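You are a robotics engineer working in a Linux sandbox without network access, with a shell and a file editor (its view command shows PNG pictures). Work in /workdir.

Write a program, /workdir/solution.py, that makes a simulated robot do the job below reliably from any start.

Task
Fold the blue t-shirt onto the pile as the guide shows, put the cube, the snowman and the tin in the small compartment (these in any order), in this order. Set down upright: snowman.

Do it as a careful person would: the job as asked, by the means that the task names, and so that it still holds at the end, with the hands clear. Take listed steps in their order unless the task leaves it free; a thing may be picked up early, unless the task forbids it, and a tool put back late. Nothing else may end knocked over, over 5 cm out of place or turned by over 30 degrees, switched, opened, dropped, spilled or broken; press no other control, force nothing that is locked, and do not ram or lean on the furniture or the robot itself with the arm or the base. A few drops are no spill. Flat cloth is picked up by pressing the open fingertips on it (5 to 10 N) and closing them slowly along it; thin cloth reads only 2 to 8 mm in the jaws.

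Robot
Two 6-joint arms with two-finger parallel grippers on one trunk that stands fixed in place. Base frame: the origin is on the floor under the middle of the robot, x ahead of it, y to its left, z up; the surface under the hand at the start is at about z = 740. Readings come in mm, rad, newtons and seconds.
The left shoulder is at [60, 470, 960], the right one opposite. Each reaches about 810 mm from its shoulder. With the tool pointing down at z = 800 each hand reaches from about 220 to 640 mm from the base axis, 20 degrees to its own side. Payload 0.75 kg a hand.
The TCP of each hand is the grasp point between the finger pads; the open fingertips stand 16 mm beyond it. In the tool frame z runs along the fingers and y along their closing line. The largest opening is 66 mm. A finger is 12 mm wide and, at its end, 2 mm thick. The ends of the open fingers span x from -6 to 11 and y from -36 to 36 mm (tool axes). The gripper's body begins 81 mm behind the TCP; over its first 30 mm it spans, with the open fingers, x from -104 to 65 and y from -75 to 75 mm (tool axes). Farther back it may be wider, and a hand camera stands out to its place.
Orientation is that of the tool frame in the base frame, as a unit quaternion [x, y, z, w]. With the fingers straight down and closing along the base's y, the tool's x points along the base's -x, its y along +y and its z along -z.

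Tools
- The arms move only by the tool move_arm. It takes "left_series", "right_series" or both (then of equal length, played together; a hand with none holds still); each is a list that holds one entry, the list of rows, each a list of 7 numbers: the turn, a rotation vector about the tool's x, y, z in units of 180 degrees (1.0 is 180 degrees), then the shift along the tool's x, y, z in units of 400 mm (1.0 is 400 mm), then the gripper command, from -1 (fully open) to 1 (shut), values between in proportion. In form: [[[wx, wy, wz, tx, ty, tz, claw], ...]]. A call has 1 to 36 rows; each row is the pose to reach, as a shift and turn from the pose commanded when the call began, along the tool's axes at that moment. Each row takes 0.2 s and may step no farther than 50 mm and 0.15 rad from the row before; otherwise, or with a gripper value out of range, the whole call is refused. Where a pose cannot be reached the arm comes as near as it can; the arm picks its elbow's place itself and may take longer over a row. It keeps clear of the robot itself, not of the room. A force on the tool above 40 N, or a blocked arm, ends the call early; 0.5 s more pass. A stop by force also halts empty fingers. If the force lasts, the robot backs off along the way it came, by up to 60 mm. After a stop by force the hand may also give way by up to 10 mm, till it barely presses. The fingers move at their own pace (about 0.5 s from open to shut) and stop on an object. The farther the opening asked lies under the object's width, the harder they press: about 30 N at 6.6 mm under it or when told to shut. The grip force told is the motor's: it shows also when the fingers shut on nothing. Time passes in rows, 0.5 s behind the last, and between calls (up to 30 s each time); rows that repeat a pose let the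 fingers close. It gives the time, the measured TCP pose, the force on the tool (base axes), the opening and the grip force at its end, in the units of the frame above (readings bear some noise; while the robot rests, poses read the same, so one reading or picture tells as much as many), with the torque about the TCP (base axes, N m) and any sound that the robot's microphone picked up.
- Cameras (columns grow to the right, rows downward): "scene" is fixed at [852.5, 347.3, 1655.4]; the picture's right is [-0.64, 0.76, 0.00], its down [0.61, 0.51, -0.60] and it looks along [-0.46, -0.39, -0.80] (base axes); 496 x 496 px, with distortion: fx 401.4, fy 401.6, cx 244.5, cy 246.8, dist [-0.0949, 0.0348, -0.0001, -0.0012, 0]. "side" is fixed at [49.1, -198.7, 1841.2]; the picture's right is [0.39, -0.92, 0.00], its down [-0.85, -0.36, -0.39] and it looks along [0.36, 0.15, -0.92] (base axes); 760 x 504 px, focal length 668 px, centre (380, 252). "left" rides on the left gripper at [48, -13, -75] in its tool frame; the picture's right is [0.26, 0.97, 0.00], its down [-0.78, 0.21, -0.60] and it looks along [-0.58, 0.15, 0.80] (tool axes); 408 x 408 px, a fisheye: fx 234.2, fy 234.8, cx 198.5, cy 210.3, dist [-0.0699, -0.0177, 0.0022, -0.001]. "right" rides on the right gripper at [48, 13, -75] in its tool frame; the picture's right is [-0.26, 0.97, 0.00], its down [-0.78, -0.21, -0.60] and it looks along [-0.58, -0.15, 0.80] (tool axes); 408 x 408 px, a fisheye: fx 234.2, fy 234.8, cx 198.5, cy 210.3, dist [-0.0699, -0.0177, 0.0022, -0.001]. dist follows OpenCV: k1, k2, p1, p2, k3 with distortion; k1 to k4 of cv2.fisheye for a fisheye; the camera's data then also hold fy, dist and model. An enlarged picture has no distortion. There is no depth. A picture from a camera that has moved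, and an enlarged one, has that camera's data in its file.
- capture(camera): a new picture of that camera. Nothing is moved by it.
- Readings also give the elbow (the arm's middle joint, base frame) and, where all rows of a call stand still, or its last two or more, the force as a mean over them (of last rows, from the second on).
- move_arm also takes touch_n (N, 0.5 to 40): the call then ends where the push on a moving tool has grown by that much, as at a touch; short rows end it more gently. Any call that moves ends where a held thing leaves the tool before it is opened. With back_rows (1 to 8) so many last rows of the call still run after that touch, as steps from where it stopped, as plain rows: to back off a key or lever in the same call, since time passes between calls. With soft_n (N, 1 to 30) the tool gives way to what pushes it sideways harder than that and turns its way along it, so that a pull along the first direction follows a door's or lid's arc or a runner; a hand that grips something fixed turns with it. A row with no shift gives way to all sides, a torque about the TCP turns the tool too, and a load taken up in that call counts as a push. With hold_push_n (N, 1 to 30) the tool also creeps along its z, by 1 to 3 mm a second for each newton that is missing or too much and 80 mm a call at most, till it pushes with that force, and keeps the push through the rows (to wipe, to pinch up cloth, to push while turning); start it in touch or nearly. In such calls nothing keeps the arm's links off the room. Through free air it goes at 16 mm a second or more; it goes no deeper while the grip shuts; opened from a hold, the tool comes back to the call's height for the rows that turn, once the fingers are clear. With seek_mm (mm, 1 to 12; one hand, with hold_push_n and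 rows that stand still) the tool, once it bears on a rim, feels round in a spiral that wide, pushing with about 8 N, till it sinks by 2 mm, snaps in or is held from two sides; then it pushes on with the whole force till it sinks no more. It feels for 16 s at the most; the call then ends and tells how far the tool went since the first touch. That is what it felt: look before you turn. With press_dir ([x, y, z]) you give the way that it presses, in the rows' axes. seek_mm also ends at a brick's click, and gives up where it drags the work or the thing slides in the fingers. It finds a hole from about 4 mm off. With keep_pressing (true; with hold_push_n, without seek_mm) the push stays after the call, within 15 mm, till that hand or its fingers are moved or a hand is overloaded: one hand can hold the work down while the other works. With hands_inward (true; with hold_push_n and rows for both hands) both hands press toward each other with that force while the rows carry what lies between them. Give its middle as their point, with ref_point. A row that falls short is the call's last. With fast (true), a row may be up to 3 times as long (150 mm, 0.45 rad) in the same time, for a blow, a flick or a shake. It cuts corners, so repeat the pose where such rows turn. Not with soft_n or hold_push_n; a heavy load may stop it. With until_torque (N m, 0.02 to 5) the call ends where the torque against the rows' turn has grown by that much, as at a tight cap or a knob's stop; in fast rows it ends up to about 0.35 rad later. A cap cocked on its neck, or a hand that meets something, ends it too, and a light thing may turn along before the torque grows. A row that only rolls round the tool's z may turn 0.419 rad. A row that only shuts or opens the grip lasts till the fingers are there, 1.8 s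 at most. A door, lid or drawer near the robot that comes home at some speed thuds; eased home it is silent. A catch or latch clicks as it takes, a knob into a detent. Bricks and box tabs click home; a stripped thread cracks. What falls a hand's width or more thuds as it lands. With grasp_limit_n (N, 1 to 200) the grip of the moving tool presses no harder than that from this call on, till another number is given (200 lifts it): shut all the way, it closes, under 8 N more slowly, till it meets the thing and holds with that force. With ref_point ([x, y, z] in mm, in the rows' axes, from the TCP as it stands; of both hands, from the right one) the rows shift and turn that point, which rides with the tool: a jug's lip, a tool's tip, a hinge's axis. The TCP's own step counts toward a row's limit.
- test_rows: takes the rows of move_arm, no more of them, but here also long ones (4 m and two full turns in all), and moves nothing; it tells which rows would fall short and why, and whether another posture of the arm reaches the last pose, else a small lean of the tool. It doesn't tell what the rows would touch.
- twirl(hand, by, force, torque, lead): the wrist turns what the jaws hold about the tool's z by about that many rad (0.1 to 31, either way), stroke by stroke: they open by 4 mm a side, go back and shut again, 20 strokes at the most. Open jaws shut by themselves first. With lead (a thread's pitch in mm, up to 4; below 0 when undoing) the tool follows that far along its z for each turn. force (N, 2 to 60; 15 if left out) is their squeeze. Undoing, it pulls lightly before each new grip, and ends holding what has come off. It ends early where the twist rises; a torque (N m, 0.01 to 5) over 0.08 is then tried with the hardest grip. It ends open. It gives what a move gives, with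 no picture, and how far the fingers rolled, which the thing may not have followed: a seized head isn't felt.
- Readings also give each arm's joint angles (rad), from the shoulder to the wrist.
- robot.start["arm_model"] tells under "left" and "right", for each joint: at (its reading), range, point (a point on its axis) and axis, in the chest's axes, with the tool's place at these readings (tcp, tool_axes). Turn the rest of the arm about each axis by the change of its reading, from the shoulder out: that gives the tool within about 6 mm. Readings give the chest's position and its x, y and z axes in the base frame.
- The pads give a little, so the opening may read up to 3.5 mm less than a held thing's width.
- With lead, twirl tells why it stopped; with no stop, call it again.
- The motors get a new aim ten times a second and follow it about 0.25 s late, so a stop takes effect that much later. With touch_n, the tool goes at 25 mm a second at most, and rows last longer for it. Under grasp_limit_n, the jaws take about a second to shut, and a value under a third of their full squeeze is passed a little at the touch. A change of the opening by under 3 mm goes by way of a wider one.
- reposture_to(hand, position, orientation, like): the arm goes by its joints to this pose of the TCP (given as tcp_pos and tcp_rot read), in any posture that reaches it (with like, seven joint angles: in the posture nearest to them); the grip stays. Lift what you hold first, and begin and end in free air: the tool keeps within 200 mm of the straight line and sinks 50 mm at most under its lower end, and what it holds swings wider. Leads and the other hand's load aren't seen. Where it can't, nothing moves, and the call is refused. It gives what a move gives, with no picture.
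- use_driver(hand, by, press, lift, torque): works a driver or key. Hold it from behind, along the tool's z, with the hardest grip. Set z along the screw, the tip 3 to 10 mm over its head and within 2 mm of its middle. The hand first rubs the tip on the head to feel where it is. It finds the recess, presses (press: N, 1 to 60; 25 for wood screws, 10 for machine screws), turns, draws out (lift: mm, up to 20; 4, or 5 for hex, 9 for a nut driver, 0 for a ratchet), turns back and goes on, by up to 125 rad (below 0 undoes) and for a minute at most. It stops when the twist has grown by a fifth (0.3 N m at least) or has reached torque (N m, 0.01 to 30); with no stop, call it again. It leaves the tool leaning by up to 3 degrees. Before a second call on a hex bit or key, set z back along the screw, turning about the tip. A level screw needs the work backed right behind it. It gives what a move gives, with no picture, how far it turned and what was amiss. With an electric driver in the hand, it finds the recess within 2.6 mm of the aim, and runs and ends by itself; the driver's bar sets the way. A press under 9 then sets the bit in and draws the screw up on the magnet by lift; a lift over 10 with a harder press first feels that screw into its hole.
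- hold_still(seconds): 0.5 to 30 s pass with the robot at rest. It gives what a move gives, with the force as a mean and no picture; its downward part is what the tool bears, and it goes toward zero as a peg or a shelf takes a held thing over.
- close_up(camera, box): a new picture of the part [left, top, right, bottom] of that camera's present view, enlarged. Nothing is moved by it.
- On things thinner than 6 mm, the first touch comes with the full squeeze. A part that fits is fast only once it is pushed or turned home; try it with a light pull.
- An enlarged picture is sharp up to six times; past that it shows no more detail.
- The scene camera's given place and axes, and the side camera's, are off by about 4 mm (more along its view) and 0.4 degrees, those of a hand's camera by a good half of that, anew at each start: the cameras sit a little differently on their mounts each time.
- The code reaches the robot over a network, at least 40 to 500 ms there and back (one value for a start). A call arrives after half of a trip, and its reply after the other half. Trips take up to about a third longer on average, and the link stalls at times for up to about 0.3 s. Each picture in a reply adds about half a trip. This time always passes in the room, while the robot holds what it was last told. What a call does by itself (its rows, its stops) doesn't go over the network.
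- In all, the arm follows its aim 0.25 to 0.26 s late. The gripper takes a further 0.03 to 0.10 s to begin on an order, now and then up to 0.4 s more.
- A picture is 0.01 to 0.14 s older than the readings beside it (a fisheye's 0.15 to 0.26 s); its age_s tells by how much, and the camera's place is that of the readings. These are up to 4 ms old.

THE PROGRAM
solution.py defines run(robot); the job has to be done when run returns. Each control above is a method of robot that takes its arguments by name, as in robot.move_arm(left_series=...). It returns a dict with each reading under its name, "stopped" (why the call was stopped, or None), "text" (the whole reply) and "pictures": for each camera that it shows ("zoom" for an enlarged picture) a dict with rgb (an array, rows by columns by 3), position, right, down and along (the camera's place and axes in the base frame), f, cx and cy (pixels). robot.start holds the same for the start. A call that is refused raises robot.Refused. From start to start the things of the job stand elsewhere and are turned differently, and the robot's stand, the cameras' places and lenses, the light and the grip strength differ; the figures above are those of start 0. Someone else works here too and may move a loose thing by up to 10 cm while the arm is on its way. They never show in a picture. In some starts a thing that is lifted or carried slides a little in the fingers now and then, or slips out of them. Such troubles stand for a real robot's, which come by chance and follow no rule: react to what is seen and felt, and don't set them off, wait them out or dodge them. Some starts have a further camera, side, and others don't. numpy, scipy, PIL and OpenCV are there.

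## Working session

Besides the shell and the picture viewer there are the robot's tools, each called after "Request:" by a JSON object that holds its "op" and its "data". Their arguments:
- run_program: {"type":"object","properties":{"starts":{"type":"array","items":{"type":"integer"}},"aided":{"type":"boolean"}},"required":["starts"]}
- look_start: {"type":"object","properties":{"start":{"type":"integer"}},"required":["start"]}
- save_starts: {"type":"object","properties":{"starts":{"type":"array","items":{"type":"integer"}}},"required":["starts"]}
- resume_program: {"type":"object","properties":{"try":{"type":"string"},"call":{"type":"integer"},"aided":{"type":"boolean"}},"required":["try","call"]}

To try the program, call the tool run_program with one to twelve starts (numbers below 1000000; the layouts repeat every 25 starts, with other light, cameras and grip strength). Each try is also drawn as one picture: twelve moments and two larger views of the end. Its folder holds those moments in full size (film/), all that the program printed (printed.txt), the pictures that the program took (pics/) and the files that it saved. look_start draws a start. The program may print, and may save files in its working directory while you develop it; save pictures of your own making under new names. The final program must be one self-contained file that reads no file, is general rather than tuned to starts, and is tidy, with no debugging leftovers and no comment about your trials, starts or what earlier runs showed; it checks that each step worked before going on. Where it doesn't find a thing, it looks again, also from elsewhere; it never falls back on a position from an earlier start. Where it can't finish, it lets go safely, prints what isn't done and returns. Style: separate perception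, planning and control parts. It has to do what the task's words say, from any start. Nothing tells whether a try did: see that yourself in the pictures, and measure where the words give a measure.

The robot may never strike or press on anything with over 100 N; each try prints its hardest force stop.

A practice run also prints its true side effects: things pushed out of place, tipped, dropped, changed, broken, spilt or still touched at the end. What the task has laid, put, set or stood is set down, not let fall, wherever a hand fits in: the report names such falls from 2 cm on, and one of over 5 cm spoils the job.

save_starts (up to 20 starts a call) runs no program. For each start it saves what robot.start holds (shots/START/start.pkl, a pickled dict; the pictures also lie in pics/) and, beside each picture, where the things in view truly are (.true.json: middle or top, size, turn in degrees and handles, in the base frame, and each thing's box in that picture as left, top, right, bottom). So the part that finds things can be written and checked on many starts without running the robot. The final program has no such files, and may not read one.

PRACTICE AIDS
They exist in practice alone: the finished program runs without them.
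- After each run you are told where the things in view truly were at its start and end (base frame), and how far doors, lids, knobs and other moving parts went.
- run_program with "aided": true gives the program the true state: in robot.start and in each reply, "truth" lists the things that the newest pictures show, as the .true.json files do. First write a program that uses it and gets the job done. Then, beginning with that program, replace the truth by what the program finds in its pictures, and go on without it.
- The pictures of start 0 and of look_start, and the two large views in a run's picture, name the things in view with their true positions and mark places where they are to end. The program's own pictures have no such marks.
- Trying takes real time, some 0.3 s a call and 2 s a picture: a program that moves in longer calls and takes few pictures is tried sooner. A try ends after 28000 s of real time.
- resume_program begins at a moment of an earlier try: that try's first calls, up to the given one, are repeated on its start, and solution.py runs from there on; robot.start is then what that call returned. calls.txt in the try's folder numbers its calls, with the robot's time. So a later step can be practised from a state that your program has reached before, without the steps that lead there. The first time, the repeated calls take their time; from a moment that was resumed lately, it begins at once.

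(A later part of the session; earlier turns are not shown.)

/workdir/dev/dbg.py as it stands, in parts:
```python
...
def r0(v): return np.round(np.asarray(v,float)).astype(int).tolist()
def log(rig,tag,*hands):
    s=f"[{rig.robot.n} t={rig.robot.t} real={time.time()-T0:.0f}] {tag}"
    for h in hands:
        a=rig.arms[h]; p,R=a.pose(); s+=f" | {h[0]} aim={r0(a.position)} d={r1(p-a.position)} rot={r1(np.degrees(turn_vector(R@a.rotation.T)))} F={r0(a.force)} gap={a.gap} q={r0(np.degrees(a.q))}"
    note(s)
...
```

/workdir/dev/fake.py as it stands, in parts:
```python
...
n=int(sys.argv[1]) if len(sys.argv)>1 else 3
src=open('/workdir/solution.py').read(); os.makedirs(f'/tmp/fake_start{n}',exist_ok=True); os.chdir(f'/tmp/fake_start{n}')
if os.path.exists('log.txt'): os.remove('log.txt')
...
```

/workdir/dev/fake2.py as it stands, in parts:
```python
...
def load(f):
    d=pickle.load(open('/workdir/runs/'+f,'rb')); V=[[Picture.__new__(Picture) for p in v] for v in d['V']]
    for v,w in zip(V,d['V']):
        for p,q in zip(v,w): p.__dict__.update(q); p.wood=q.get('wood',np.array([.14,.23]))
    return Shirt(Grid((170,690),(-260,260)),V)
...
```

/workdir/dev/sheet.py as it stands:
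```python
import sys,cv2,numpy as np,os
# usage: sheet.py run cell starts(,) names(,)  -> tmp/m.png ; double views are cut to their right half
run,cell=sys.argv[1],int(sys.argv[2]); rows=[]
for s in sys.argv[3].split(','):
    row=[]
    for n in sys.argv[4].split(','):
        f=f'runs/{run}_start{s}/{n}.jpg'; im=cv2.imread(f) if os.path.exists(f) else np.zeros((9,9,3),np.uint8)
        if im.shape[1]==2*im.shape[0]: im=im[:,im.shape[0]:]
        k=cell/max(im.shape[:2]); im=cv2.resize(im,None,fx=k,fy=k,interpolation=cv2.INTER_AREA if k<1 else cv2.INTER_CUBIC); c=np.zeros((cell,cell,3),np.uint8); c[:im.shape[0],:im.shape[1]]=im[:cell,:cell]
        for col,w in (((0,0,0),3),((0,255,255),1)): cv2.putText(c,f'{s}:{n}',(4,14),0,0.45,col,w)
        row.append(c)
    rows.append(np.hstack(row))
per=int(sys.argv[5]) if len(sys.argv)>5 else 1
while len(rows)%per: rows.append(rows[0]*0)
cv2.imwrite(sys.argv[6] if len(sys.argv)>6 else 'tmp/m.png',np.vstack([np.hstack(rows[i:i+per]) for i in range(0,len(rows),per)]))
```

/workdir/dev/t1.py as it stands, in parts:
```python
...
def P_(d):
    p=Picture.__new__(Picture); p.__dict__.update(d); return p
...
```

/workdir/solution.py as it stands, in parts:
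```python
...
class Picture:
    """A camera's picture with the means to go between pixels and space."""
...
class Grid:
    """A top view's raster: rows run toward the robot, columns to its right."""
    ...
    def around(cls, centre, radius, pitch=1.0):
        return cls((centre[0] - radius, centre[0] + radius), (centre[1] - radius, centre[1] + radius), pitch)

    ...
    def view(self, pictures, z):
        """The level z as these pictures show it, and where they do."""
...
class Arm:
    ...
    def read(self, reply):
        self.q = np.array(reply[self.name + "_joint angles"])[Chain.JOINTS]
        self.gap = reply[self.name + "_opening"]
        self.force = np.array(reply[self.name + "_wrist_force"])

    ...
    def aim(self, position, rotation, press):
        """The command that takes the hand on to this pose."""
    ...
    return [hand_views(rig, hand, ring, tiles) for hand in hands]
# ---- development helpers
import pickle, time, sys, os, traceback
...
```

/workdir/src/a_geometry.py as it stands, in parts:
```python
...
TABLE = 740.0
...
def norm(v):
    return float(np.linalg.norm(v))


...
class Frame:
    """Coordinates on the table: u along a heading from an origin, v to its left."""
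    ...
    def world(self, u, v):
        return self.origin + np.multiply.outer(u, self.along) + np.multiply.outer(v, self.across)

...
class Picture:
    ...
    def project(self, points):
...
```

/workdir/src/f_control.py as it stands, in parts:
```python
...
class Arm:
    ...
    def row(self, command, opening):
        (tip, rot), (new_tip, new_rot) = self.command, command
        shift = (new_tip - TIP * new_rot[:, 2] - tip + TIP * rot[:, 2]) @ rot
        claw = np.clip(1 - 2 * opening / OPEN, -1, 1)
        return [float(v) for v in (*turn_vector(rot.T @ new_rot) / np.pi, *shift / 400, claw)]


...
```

View /workdir/tmp/m.png

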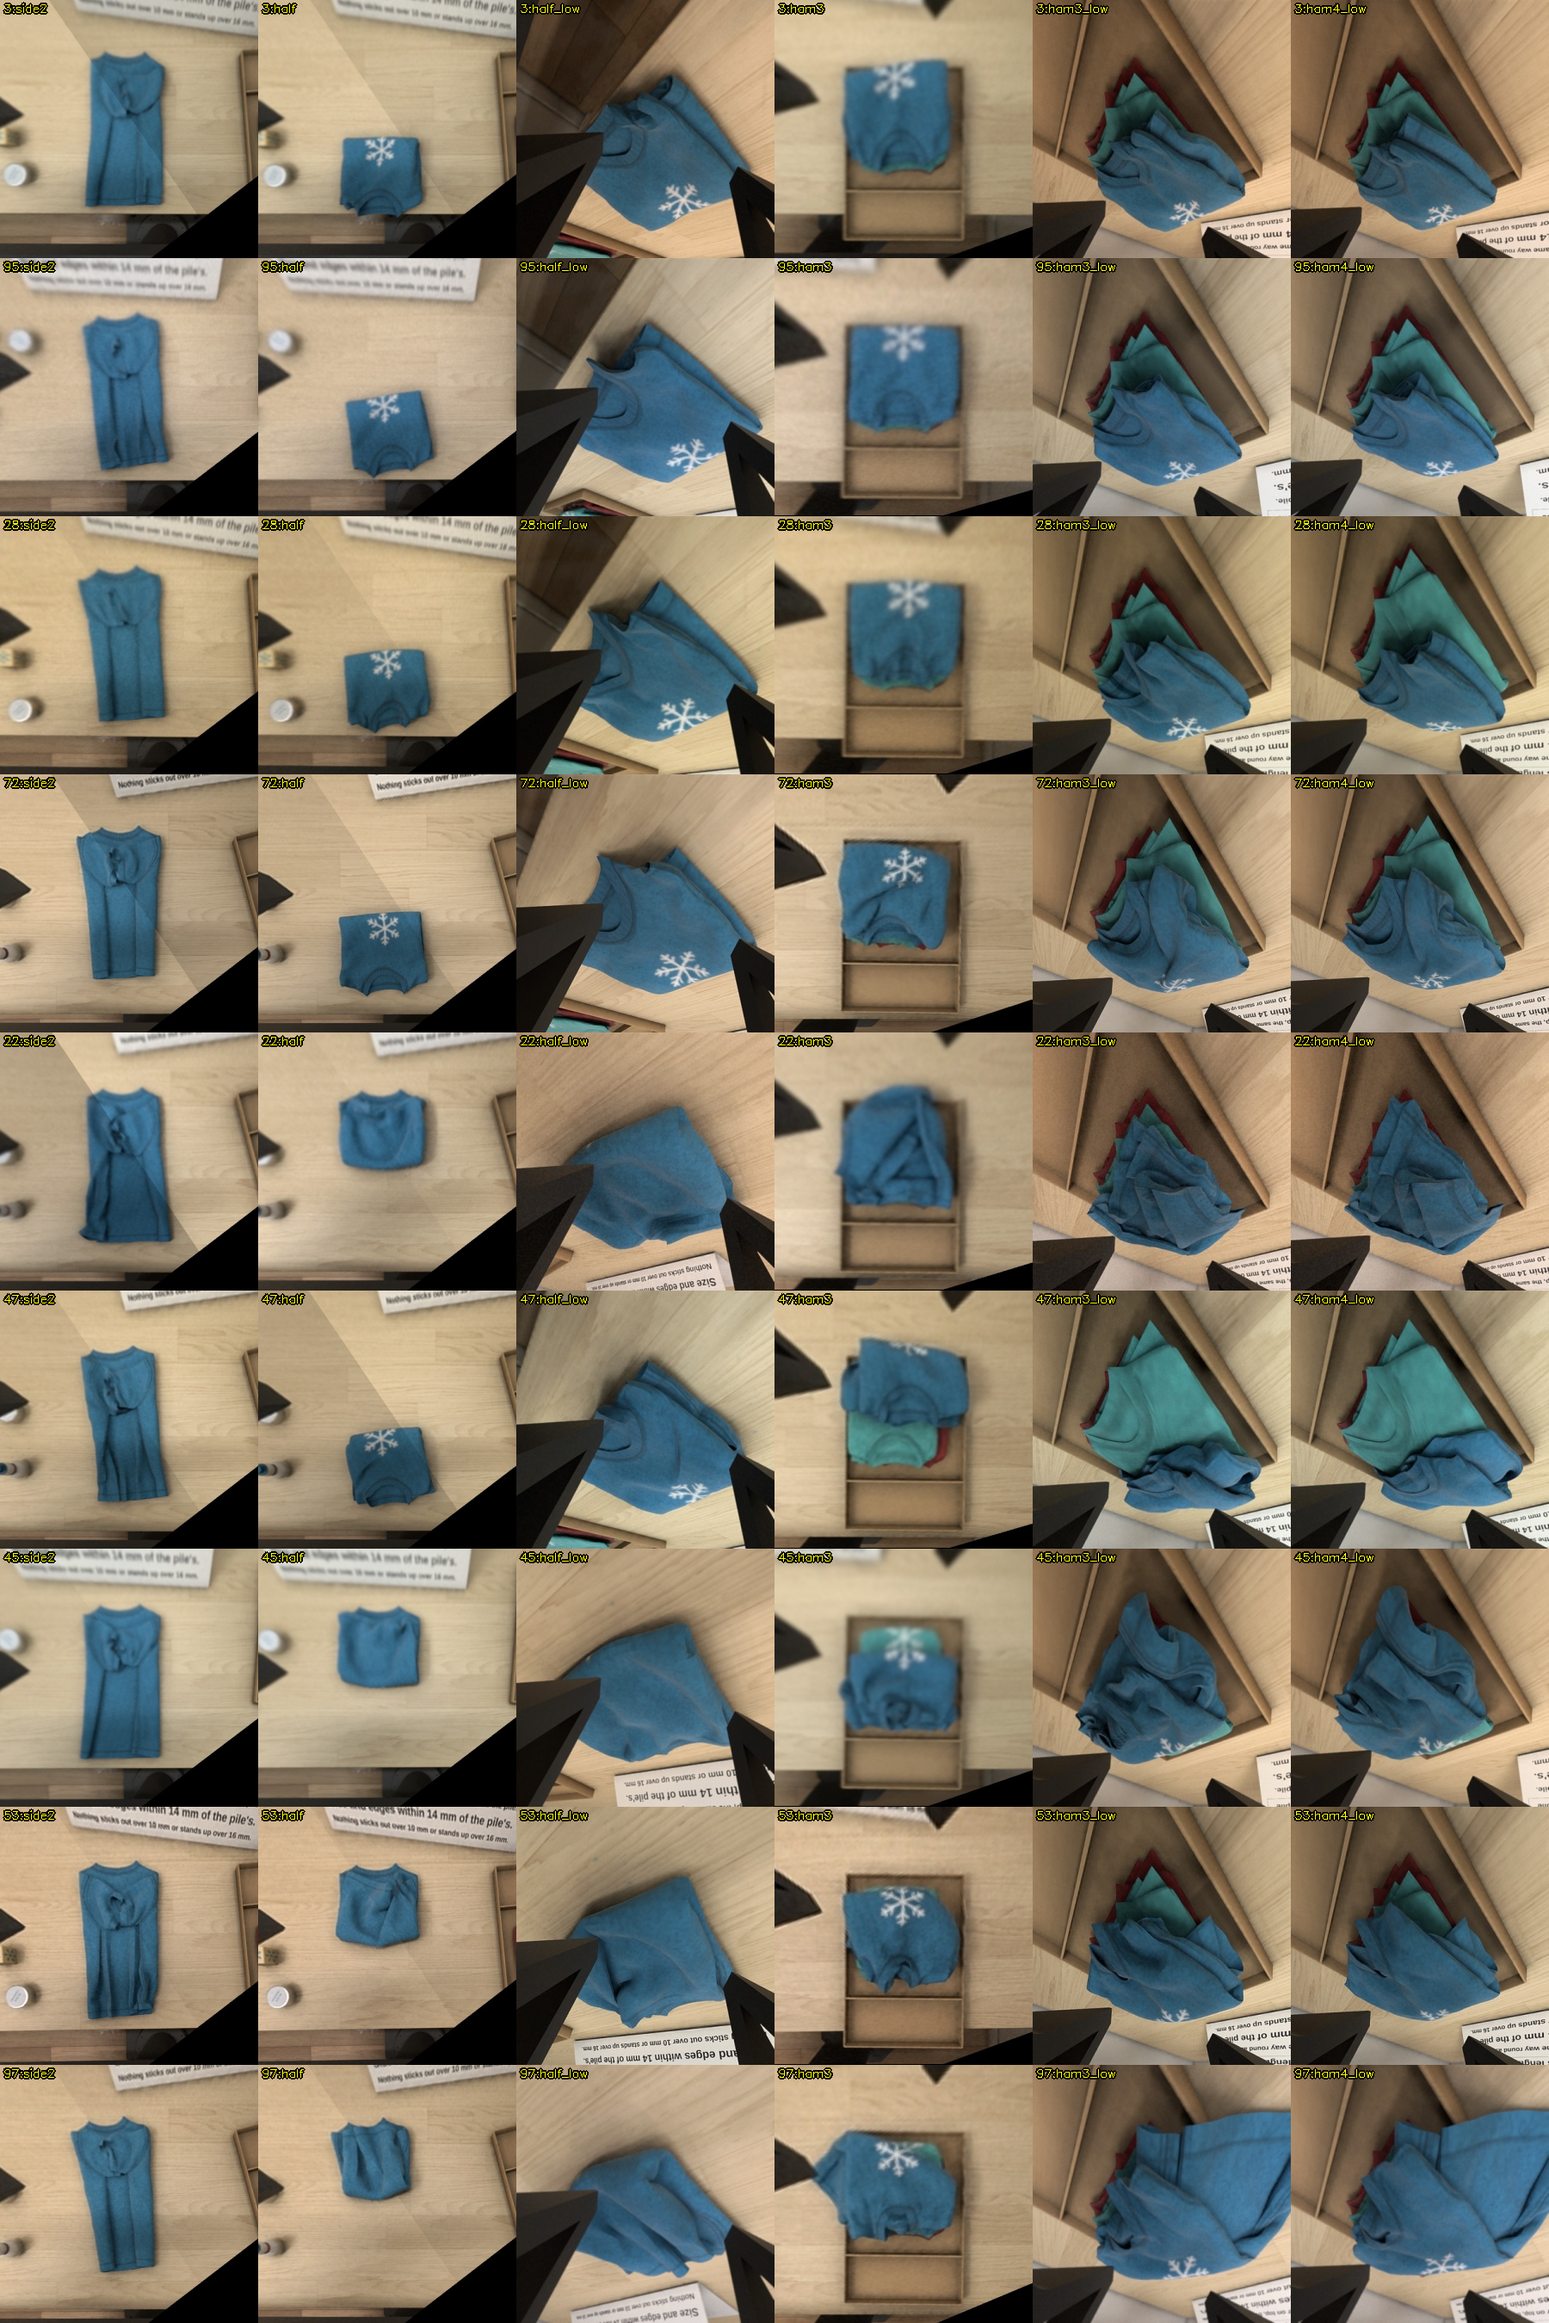

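```bash
cd /workdir
python3 dev/sheet.py 015 420 3,95,28 t_laid_scene,ham3_low,ham4,ham4_low 1 tmp/a.png; python3 dev/sheet.py 015 300 20,70,78 top1,top2,top3,top4,top5 1 tmp/b.png; for s in 20 70 78; do grep -E "^hem|^profile|stretch|pinch" runs/015_start$s/log.txt | sed -E 's/ rot=[^]]*\]//g; s/ q=[^]]*\]//g; s/ F=[^]]*\]//g; s/ real=[0-9]*//' | cut -c1-170; echo; done; grep -h "^profile" runs/015_start{3,22,28,45,47,53,72,95,97}/log.txt
```

```text
hem False False False False
[20 t=28.6] pinch True yaw92/lean0 | r aim=[426, -173, 742] d=[-0.7, -3.4, -3.3] gap=1.5
[27 t=48.8] pinch True yaw-94/lean5 | l aim=[398, -8, 743] d=[-0.6, 1.8, -2.8] gap=3.7
[35 t=58.9] stretch 378
hem [535, -47, 170, 252, 243] [3156, 3497] False False
profile [[0, 19], [8, 7]]
[46 t=78.1] pinch True yaw26/lean0 yaw-82/lean0 | r aim=[311, -173, 742] d=[-1.7, -1.8, -1.7] gap=2.2 | l aim=[353, 150, 742] d=[1.3, 2.1, -0.1] gap=2.2
[51 t=85.4] stretch 340
hem [527, -8, 179, 255, 213] [2868, 2619] False False
profile [[0, 13], [7, 7]]
[62 t=104.2] pinch True yaw40/lean0 yaw-90/lean0 | r aim=[320, -169, 742] d=[-3.2, -2.7, -2.7] gap=1.9 | l aim=[348, 171, 742] d=[3.0, 1.5, 1.1] gap=3.3
[69 t=113.4] stretch 364
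hem [528, -17, 178, 255, 222] [2300, 1809] False False
profile [[0, 25], [2, 25]]
[81 t=135.8] pinch True yaw72/lean0 yaw-81/lean0 | r aim=[356, -150, 742] d=[2.0, -4.0, -0.8] gap=2.6 | l aim=[314, 128, 742] d=[3.5, 1.5, 3.3] gap=3.3
[87 t=144.1] stretch 315
hem [334, 57, 347, 237, 274] [3959, 3432] False True
[99 t=166.9] pinch True yaw-60/lean5 yaw65/lean20 | l aim=[550, 142, 743] d=[3.3, 4.0, 1.0] gap=3.0 | r aim=[561, -84, 745] d=[1.1, -5.0, -1.1] gap=2.6
[103 t=173.4] stretch 249
hem [319, 52, 350, 251, 297] [1535, 6955] False True

hem False False False False
[20 t=23.1] pinch True yaw92/lean0 | r aim=[424, -162, 742] d=[2.8, -2.3, -2.1] gap=1.8
[28 t=41.9] pinch True yaw-106/lean10 | l aim=[408, -18, 743] d=[-2.4, 2.5, -3.5] gap=3.1
[36 t=50.1] stretch 379
hem [536, -44, 170, 253, 242] [3282, 3199] False False
profile [[0, 33], [6, 9]]
[47 t=66.4] pinch True yaw20/lean0 yaw-84/lean0 | r aim=[311, -172, 742] d=[-2.8, -1.7, -0.3] gap=4.1 | l aim=[352, 149, 742] d=[0.9, 3.6, -1.2] gap=2.1
[51 t=71.8] stretch 331
hem [532, -11, 177, 254, 209] [2993, 2588] False False
profile [[0, 31], [2, 17]]
[63 t=90.4] pinch True yaw71/lean0 yaw-90/lean0 | r aim=[370, -141, 742] d=[2.2, -4.2, 0.6] gap=2.0 | l aim=[347, 138, 742] d=[2.8, 2.3, 0.6] gap=2.4
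[69 t=97.1] stretch 316
hem [356, 73, 340, 250, 244] [2069, 2752] False False
[81 t=115.1] pinch True yaw93/lean0 | r aim=[538, -172, 742] d=[1.1, -1.5, -1.9] gap=3.6
[89 t=138.2] pinch True yaw-94/lean15 | l aim=[483, 26, 744] d=[-1.0, 2.1, -2.3] gap=4.3
[99 t=147.6] stretch 401
hem [567, -9, 180, 255, 272] [2135, 2838] True False
profile [[4, 9], [9, 7]]
[111 t=164.7] pinch True yaw66/lean0 yaw-68/lean0 | r aim=[349, -165, 742] d=[0.7, -2.3, 0.1] gap=2.8 | l aim=[357, 150, 742] d=[1.9, 3.4, -0.9] gap=2.4
[114 t=169.6] stretch 320
hem [537, -9, 178, 255, 204] [4002, 3894] False False

hem False False False False
[20 t=30.5] pinch True yaw83/lean0 | r aim=[432, -138, 742] d=[0.5, -0.9, 0.4] gap=8.2
[27 t=59.8] pinch True yaw-86/lean5 | l aim=[394, -19, 743] d=[-3.6, -1.3, 0.5] gap=6.1
[35 t=70.6] stretch 379
hem [539, -50, 169, 255, 241] [3155, 3145] False False
profile [[0, 37], [5, 13]]
[46 t=91.5] pinch True yaw15/lean0 yaw-80/lean0 | r aim=[308, -174, 742] d=[-2.9, -1.5, -1.0] gap=4.4 | l aim=[358, 146, 742] d=[0.5, 3.5, 0.8] gap=2.4
[51 t=99.8] stretch 342
hem [533, -1, 180, 257, 219] [2492, 2481] False False
profile [[0, 23], [7, 11]]
[62 t=120.1] pinch True yaw37/lean0 yaw-95/lean0 | r aim=[322, -163, 742] d=[-5.8, -0.3, -0.7] gap=4.8 | l aim=[340, 176, 742] d=[4.0, 1.6, 2.6] gap=2.7
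[68 t=129.1] stretch 353
hem [533, -10, 179, 256, 221] [2546, 1879] False False
profile [[0, 37], [1, 21]]
[80 t=152.8] pinch True yaw70/lean0 yaw-90/lean0 | r aim=[359, -146, 742] d=[2.8, -5.1, 1.9] gap=2.0 | l aim=[315, 139, 742] d=[5.0, -0.3, 4.1] gap=4.4
[86 t=161.9] stretch 317
hem [330, 57, 351, 249, 280] [1387, 6086] False True
[98 t=185.5] pinch False yaw-60/lean10 yaw65/lean15 | l aim=[556, 127, 743] d=[5.4, 3.6, 6.7] gap=0.0 | r aim=[556, -101, 744] d=[4.4, -4.3, 4.9] gap=2.0
hem [329, 56, 351, 245, 281] [1252, 5661] False True

profile [[0, 43], [0, 7]]
profile [[0, 7], [1, 31]]
profile [[0, 7], [3, 31]]
profile [[0, 31], [0, 7]]
profile [[0, 31], [0, 7]]
profile [[0, 31], [3, 25]]
profile [[0, 7], [3, 31]]
profile [[0, 7], [0, 7]]
profile [[0, 7], [4, 35]]
```

View /workdir/tmp/a.png

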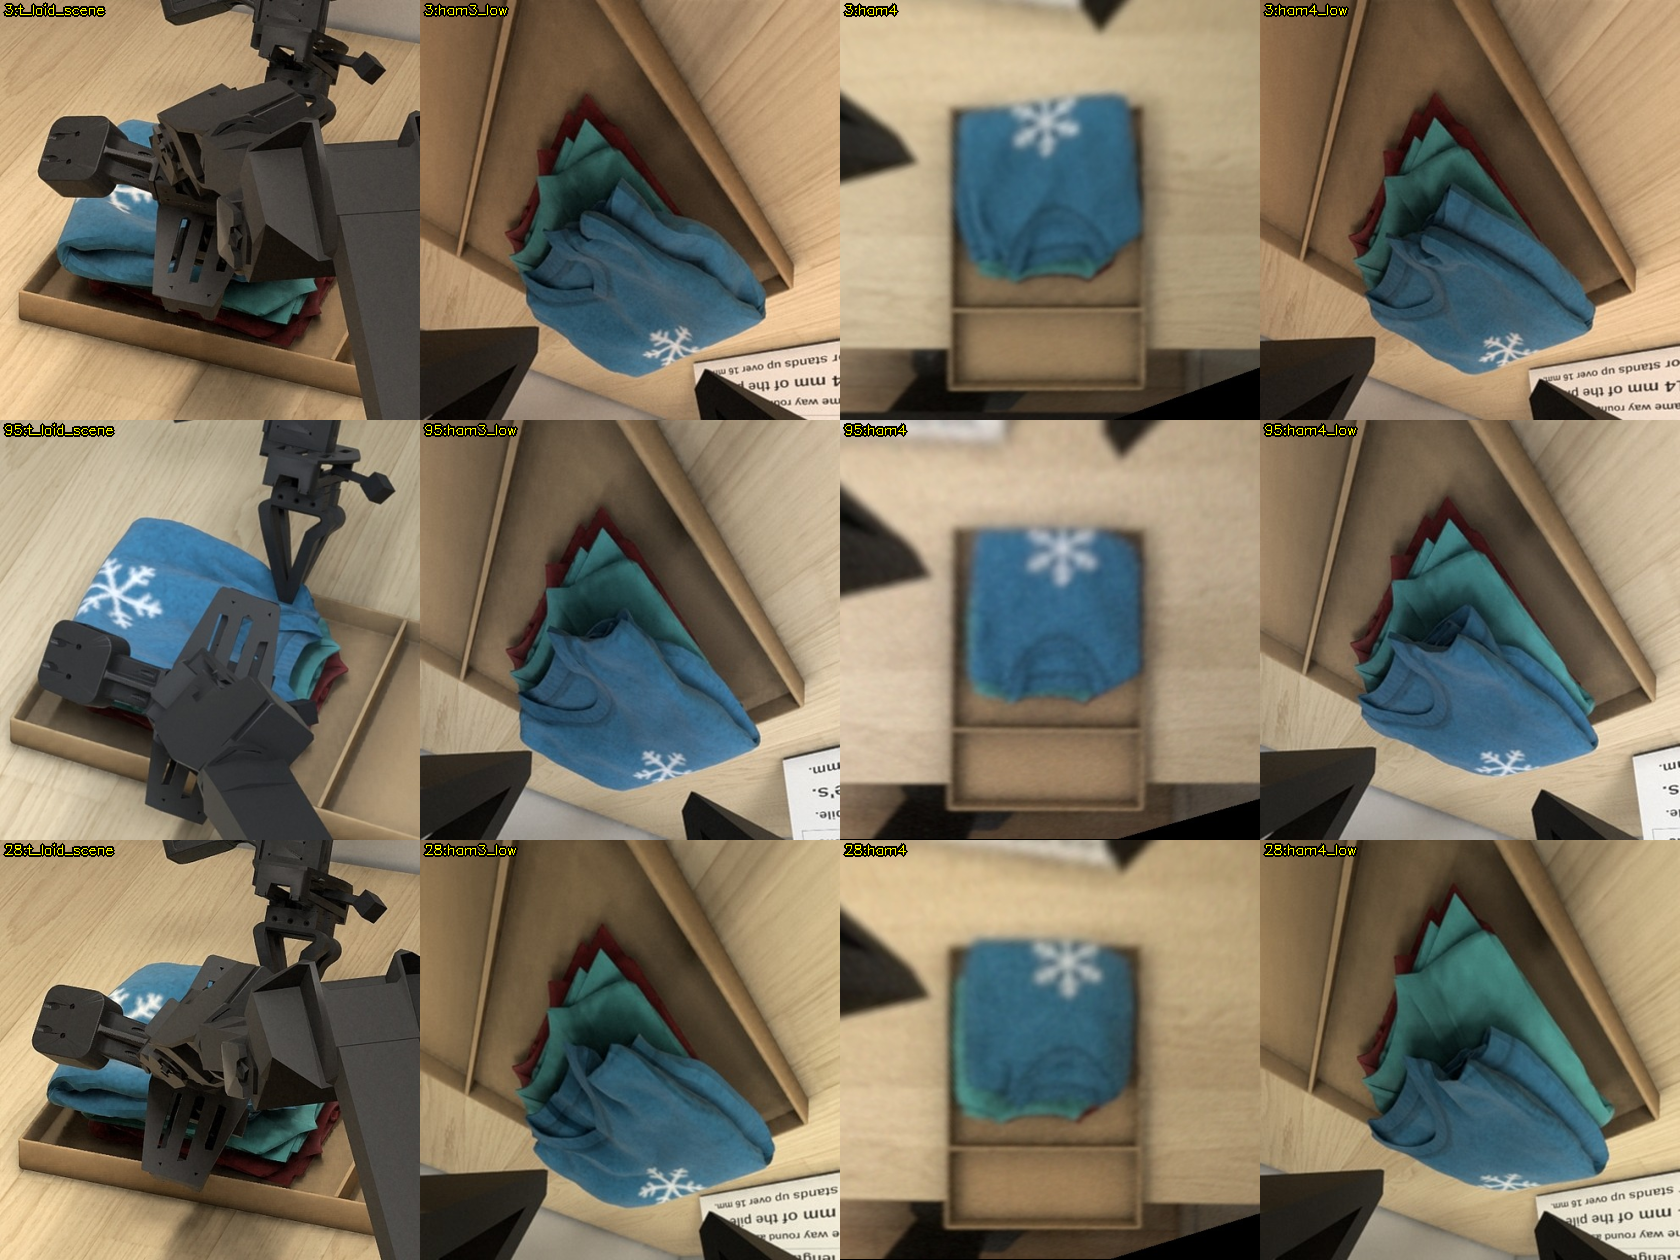

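View /workdir/tmp/b.png

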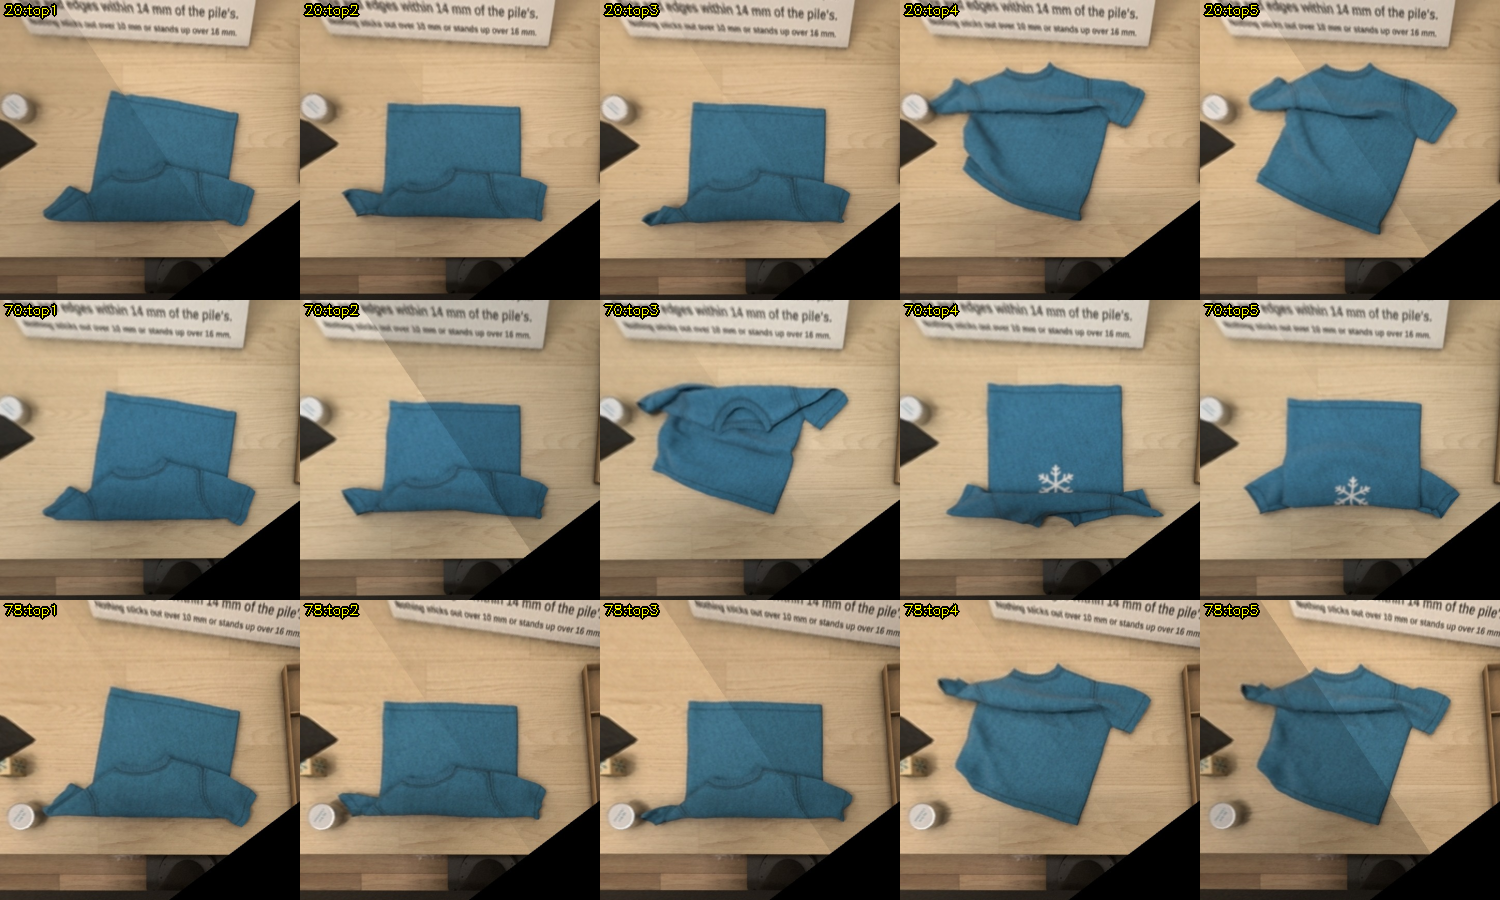

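```bash
cd /workdir; ls runs/015_start3/pics | head -30 | tr '\n' ' '; for s in 3 20 22 28 45 47 53 70 72 78 95 97; do echo -n "$s: "; grep -E "pinch|stretch" runs/015_start$s/log.txt | head -3 | sed -E 's/ rot=[^]]*\]//g; s/ q=[^]]*\]//g; s/ F=[^]]*\]//g; s/ d=[^]]*\]//g; s/ t=.* real=[0-9]*//' | tr '\n' ' '; echo; done
```

```text
000_left.json 000_left.png 000_right.json 000_right.png 000_scene.json 000_scene.png 000_side.json 000_side.png 003_left.json 003_left.png 004_right.json 004_right.png 008_zoom.json 008_zoom.png 009_zoom.json 009_zoom.png 010_zoom.json 010_zoom.png 011_zoom.json 011_zoom.png 015_zoom.json 015_zoom.png 016_zoom.json 016_zoom.png 017_zoom.json 017_zoom.png 018_zoom.json 018_zoom.png 029_zoom.json 029_zoom.png 3: [20] pinch True yaw78/lean0 | r aim=[443, -127, 742] gap=2.2 [27] pinch True yaw-101/lean15 | l aim=[428, -20, 744] gap=3.3 [35] stretch 378 
20: [20] pinch True yaw92/lean0 | r aim=[426, -173, 742] gap=1.5 [27] pinch True yaw-94/lean5 | l aim=[398, -8, 743] gap=3.7 [35] stretch 378 
22: [21] pinch True yaw106/lean0 | r aim=[411, -106, 742] gap=2.5 [28] pinch True yaw-82/lean5 | l aim=[368, -30, 743] gap=3.3 [36] stretch 380 
28: [20] pinch True yaw81/lean0 | r aim=[429, -146, 742] gap=7.0 [27] pinch True yaw-97/lean5 | l aim=[396, -14, 743] gap=3.3 [35] stretch 379 
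45: [20] pinch True yaw91/lean0 | r aim=[431, -158, 742] gap=2.0 [27] pinch True yaw-96/lean5 | l aim=[395, -12, 743] gap=3.3 [34] stretch 367 
47: [20] pinch True yaw104/lean0 | r aim=[411, -123, 742] gap=1.9 [27] pinch True yaw-90/lean0 | l aim=[400, 3, 742] gap=2.9 [36] stretch 391 
53: [20] pinch True yaw83/lean0 | r aim=[426, -123, 742] gap=2.0 [27] pinch True yaw-99/lean20 | l aim=[443, -18, 745] gap=4.3 [34] stretch 367 
70: [20] pinch True yaw92/lean0 | r aim=[424, -162, 742] gap=1.8 [28] pinch True yaw-106/lean10 | l aim=[408, -18, 743] gap=3.1 [36] stretch 379 
72: [20] pinch True yaw102/lean0 | r aim=[408, -101, 742] gap=2.1 [27] pinch True yaw-86/lean0 | l aim=[372, -19, 742] gap=3.1 [34] stretch 368 
78: [20] pinch True yaw83/lean0 | r aim=[432, -138, 742] gap=8.2 [27] pinch True yaw-86/lean5 | l aim=[394, -19, 743] gap=6.1 [35] stretch 379 
95: [21] pinch True yaw90/lean0 | r aim=[425, -179, 742] gap=1.3 [28] pinch True yaw-92/lean10 | l aim=[411, -12, 743] gap=4.6 [35] stretch 366 
97: [20] pinch True yaw103/lean0 | r aim=[402, -103, 742] gap=1.6 [27] pinch True yaw-81/lean5 | l aim=[366, -30, 743] gap=2.8 [35] stretch 378 
```

```bash
cd /workdir; cat dev/t1.py; cat > dev/v9.py <<'E'
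import glob,json,re,sys,os
exec(open('/workdir/solution.py').read().split('# ---- development helpers')[0])
rows=[]
for s in (20,70,78,3,22,28,45,47,53,72,95,97):
    d=f'runs/015_start{s}/'; f=sorted(glob.glob(d+'pics/0[23]*_zoom.png'))[0]; im=cv2.imread(f)
    j=json.load(open(f[:-3]+'json')); j['rgb']=im; P=Picture(j)
    L=[l for l in open(d+'log.txt') if 'pinch' in l][1]; aim=np.array(eval(re.search(r'aim=(\[.*?\])',L).group(1)),float)
    g=Grid.around(aim[:2]+(0,-40),125,1.0); v=g.view([P],745)[0]; v=np.clip(v*(215/np.percentile(v,97)),0,255).astype(np.uint8)
    t=cv2.resize(cv2.imread(d+'top1.jpg')[120:540,60:520],(274,250),interpolation=cv2.INTER_AREA); cv2.putText(v,str(s),(4,16),0,0.6,(0,255,255),2)
    rows.append(np.hstack([v,t]))
cv2.imwrite('tmp/m.png',np.vstack([np.hstack(rows[i:i+3]) for i in range(0,12,3)]))
E
python3 dev/v9.py
```

```text
import glob
for f in sorted(glob.glob('src/*.py'))+['dev/dbg.py']: exec(open(f).read())
def P_(d):
    p=Picture.__new__(Picture); p.__dict__.update(d); return p
def V_(d):
    V=[[P_(p) for p in v] for v in d['V']]
    for v in V:
        if getattr(v[0],'wood',None) is None:
            im,seen=Grid((300,600),(-150,450),2.0).view(v,TABLE); w=wood_tint(tints(im),seen)[:2]
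            for p in v: p.wood=w
    return V
```

View /workdir/tmp/m.png

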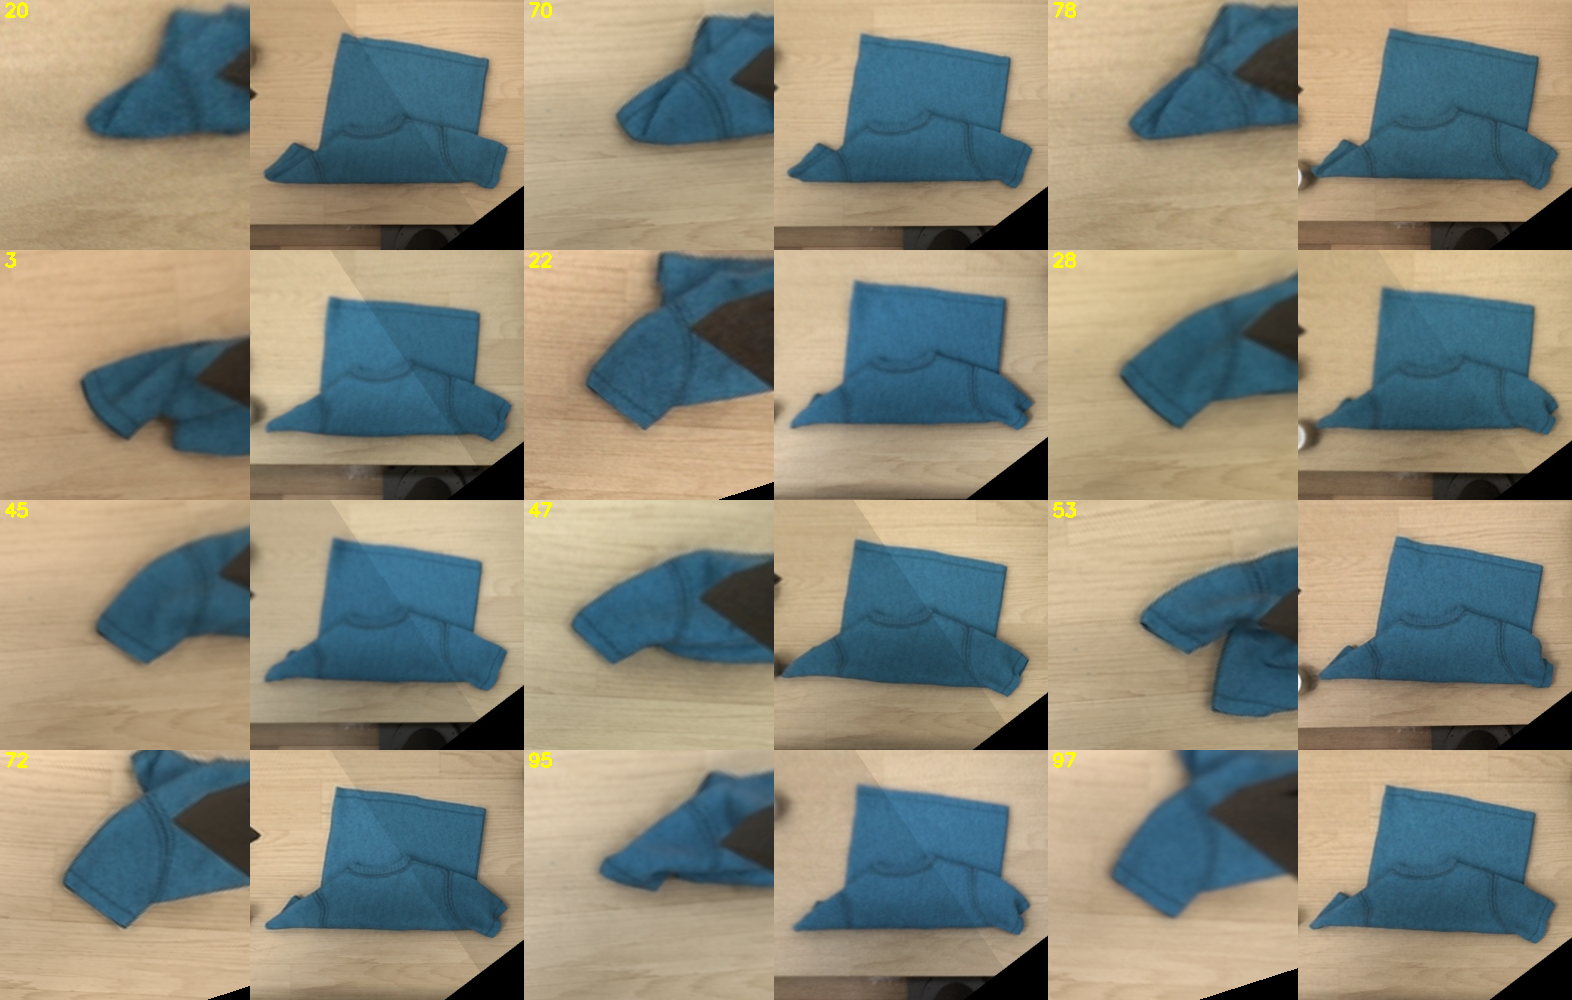

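```bash
cd /workdir
ls runs/*/map.pkl; for s in 3 95 28; do grep "^{'name'" runs/015_start$s/log.txt | cut -c1-220; done; cat shots/3/pics/*scene.true.json | head -c 2500; cat > dev/v10.py <<'E'
exec(open('dev/t1.py').read())
rows=[]
fs=sorted(glob.glob('runs/*/map.pkl'))[::2][:8]
for f in fs:
    d=pickle.load(open(f,'rb')); pics=[P_(p) for p in d['pics']]; row=[]
    for n in ('cube','snowman','tin'):
        t=d['things'].get(n)
        if not t: row.append(np.zeros((160,160,3),np.uint8)); continue
        c=np.array(t['centre']); p=min(pics,key=lambda p:norm(p.project(c)-p.centre*0-np.array(p.rgb.shape[1::-1])/2)); u=p.project(c); k=p.focal[0]*60/norm(c-p.position)
        M=np.array([[80/k,0,80-u[0]*80/k],[0,80/k,80-u[1]*80/k]]); row.append(cv2.warpAffine(p.rgb,M,(160,160)))
    rows.append(np.hstack(row))
while len(rows)%3: rows.append(rows[0]*0)
cv2.imwrite('tmp/m.png',np.vstack([np.hstack(rows[i:i+3]) for i in range(0,len(rows),3)])[...,::-1])
E
python3 dev/v10.py
```

```text
runs/006_start10/map.pkl
runs/006_start21/map.pkl
runs/006_start3/map.pkl
runs/006_start4/map.pkl
runs/007_start20/map.pkl
runs/007_start22/map.pkl
runs/007_start24/map.pkl
runs/007_start3/map.pkl
runs/008_start20/map.pkl
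runs/008_start22/map.pkl
runs/008_start24/map.pkl
runs/008_start28/map.pkl
runs/008_start3/map.pkl
runs/008_start45/map.pkl
runs/008_start47/map.pkl
runs/008_start49/map.pkl
runs/008_start53/map.pkl
runs/008_start70/map.pkl
runs/008_start72/map.pkl
runs/008_start74/map.pkl
runs/012_start78/map.pkl
runs/012_start95/map.pkl
runs/012_start97/map.pkl
{'name': 'blue baby t-shirt', 'centre': [431.0, -212.0, 797.0], 'corners': [[347.0, -138.0, 798.0], [366.0, -297.0, 802.0], [509.0, -289.0, 804.0], [489.0, -124.0, 800.0]], 'top_z': 827.0, 'own_corners': [[363.0, -247.0,
{'name': 'blue baby t-shirt', 'centre': [436.0, -223.0, 793.0], 'corners': [[345.0, -143.0, 796.0], [377.0, -318.0, 789.0], [517.0, -296.0, 786.0], [496.0, -134.0, 789.0]], 'top_z': 812.0, 'own_corners': [[367.0, -258.0,
{'name': 'blue baby t-shirt', 'centre': [442.0, -245.0, 796.0], 'corners': [[365.0, -157.0, 808.0], [367.0, -334.0, 788.0], [514.0, -326.0, 790.0], [517.0, -161.0, 789.0]], 'top_z': 817.0, 'own_corners': [[366.0, -300.0,
{'name': 'blue baby t-shirt', 'centre': [445.0, -254.0, 789.0], 'corners': [[370.0, -164.0, 791.0], [365.0, -337.0, 761.0], [515.0, -329.0, 768.0], [521.0, -171.0, 790.0]], 'top_z': 816.0, 'own_corners': [[366.0, -322.0,
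{'name': 'blue baby t-shirt', 'centre': [444.0, -225.0, 797.0], 'corners': [[362.0, -149.0, 806.0], [368.0, -300.0, 801.0], [511.0, -312.0, 786.0], [516.0, -136.0, 795.0]], 'top_z': 822.0, 'own_corners': [[375.0, -246.0,
{'name': 'blue baby t-shirt', 'centre': [452.0, -230.0, 786.0], 'corners': [[378.0, -139.0, 789.0], [375.0, -307.0, 762.0], [519.0, -308.0, 756.0], [526.0, -142.0, 785.0]], 'top_z': 815.0, 'own_corners': [[383.0, -262.0,
{"time_s": 0.0, "things": [{"name": "blue baby t-shirt", "centre": [404.0, -33.0, 760.0], "corners": [[313.0, -76.0, 742.0], [423.0, -144.0, 762.0], [448.0, 75.0, 751.0], [393.0, 88.0, 761.0]], "top_z": 795.0, "own_corners": [[361.0, -9.0, 741.0], [392.0, -15.0, 742.0], [343.0, 1.0, 743.0], [432.0, -88.0, 741.0]], "lies_open": 0.28, "neck": [414.0, 36.0, 742.0], "box": [226, 245, 305, 313]}, {"name": "cube", "centre": [403.0, 265.0, 758.0], "size": [36.0, 36.0, 36.0], "yaw": 93.0, "tilt": 0, "foot_top_z": [740.0, 776.0], "box": [195, 344, 219, 372]}, {"name": "small compartment", "top": [555.0, -360.0, 744.0], "size": [208.0, 82.0], "yaw": -85.0}, {"name": "snowman", "centre": [402.0, 355.0, 771.0], "size": [40.0, 40.0, 62.0], "yaw": 91.0, "tilt": 0, "foot_top_z": [740.0, 802.0], "box": [176, 367, 199, 401]}, {"name": "tin", "centre": [314.0, 231.0, 752.0], "size": [50.0, 50.0, 24.0], "yaw": 147.0, "tilt": 0, "foot_top_z": [740.0, 764.0], "box": [244, 348, 270, 374]}, {"name": "folded teal baby t-shirt", "centre": [393.0, -378.0, 774.0], "size": [163.0, 178.0, 20.0], "yaw": -84.0, "tilt": 0, "foot_top_z": [764.0, 784.0], "box": [276, 193, 343, 225]}, {"name": "folded red baby t-shirt", "centre": [403.0, -371.0, 754.0], "size": [163.0, 178.0, 20.0], "yaw": -87.0, "tilt": 0, "foot_top_z": [742.0, 766.0], "box": [274, 205, 340, 233]}, {"name":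 "brown gift hamper", "centre": [441.0, -369.0, 752.0], "size": [220.0, 320.0, 24.0], "yaw": -85.0, "tilt": 0, "foot_top_z": [740.0, 764.0], "box": [226, 188, 352, 246]}, {"name": "folding guide", "centre": [758.0, -106.0, 873.0], "size": [420.0, 193.0, 265.0], "yaw": -98.0, "tilt": 0, "foot_top_z": [740.0, 1005.0], "box": [57, 115, 213, 289]}]}
```

View /workdir/tmp/m.png

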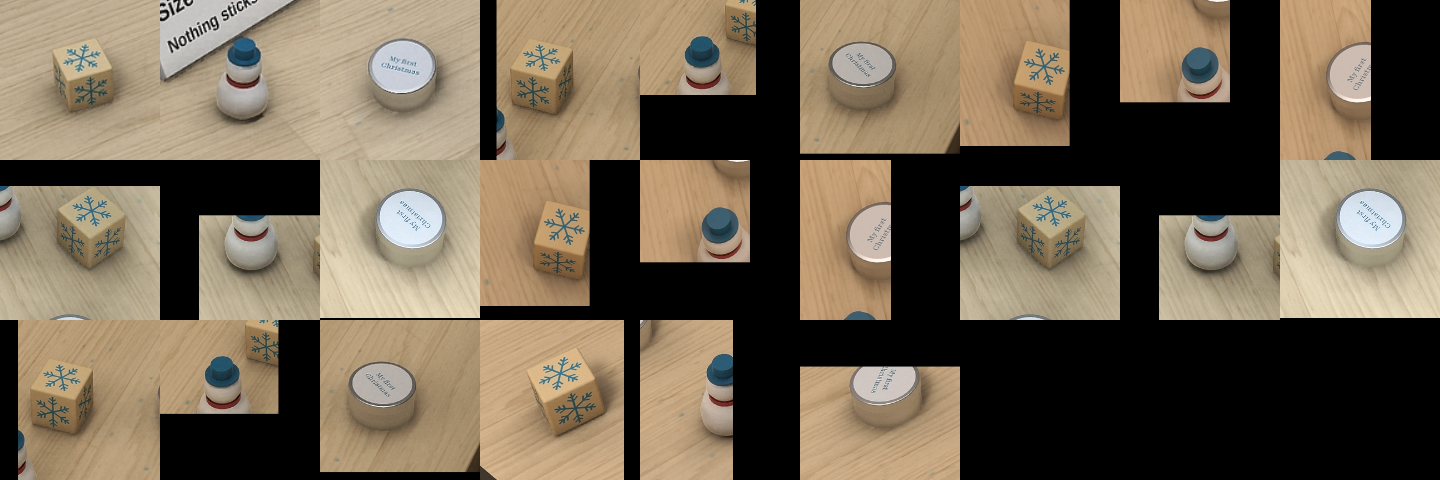

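```bash
cd /workdir; cat > dev/v11.py <<'E'
exec(open('dev/t1.py').read()); import json
for n in range(25):
    T={}
    for f in glob.glob(f'shots/{n}/pics/*.true.json'):
        for t in json.load(open(f))['things']: T[t['name']]=t
    s=pickle.load(open(f'shots/{n}/start.pkl','rb')); P=Picture(s['pictures']['scene']); g=Grid((150,360),(250,560)); im,seen=g.view([P],TABLE)
    p=np.percentile(np.log(im[...,0]+5.),70,axis=1); d=p[:-6]-p[6:]; e=g.corner[0]-(d.argmax()+3)
    G=T['folding guide']; F=Frame(G['centre'],G['yaw']+90); a,b=F.world(-96.5,210),F.world(-96.5,-210)
    at_y=lambda y: a[0]+(b[0]-a[0])*(y-a[1])/(b[1]-a[1])
    H=T['brown gift hamper']; g2=lambda k: r0(T[k]['centre'][:2]) if k in T else None
    print(n,'edge',int(e),'guide',r0(a),r0(b),'x@0',int(at_y(0)),'ham',r0(H['centre'][:2]),int(H['yaw']+90),'heap',r0(T['blue baby t-shirt']['own_corners'][3][:2]),g2('cube'),g2('snowman'),g2('tin'),'cam',r0(P.position))
E
python3 dev/v11.py
```

```text
0 edge 154 guide [574, 199] [675, -208] x@0 623 ham [456, -377] -18 heap [488, 3] [342, 300] [516, 293] [523, 126] cam [852, 347, 1655]Traceback (most recent call last):
  File "/workdir/dev/v11.py", line 8, in <module>
    G=T['folding guide']; F=Frame(G['centre'],G['yaw']+90); a,b=F.world(-96.5,210),F.world(-96.5,-210)
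      ~^^^^^^^^^^^^^^^^^
KeyError: 'folding guide'
```

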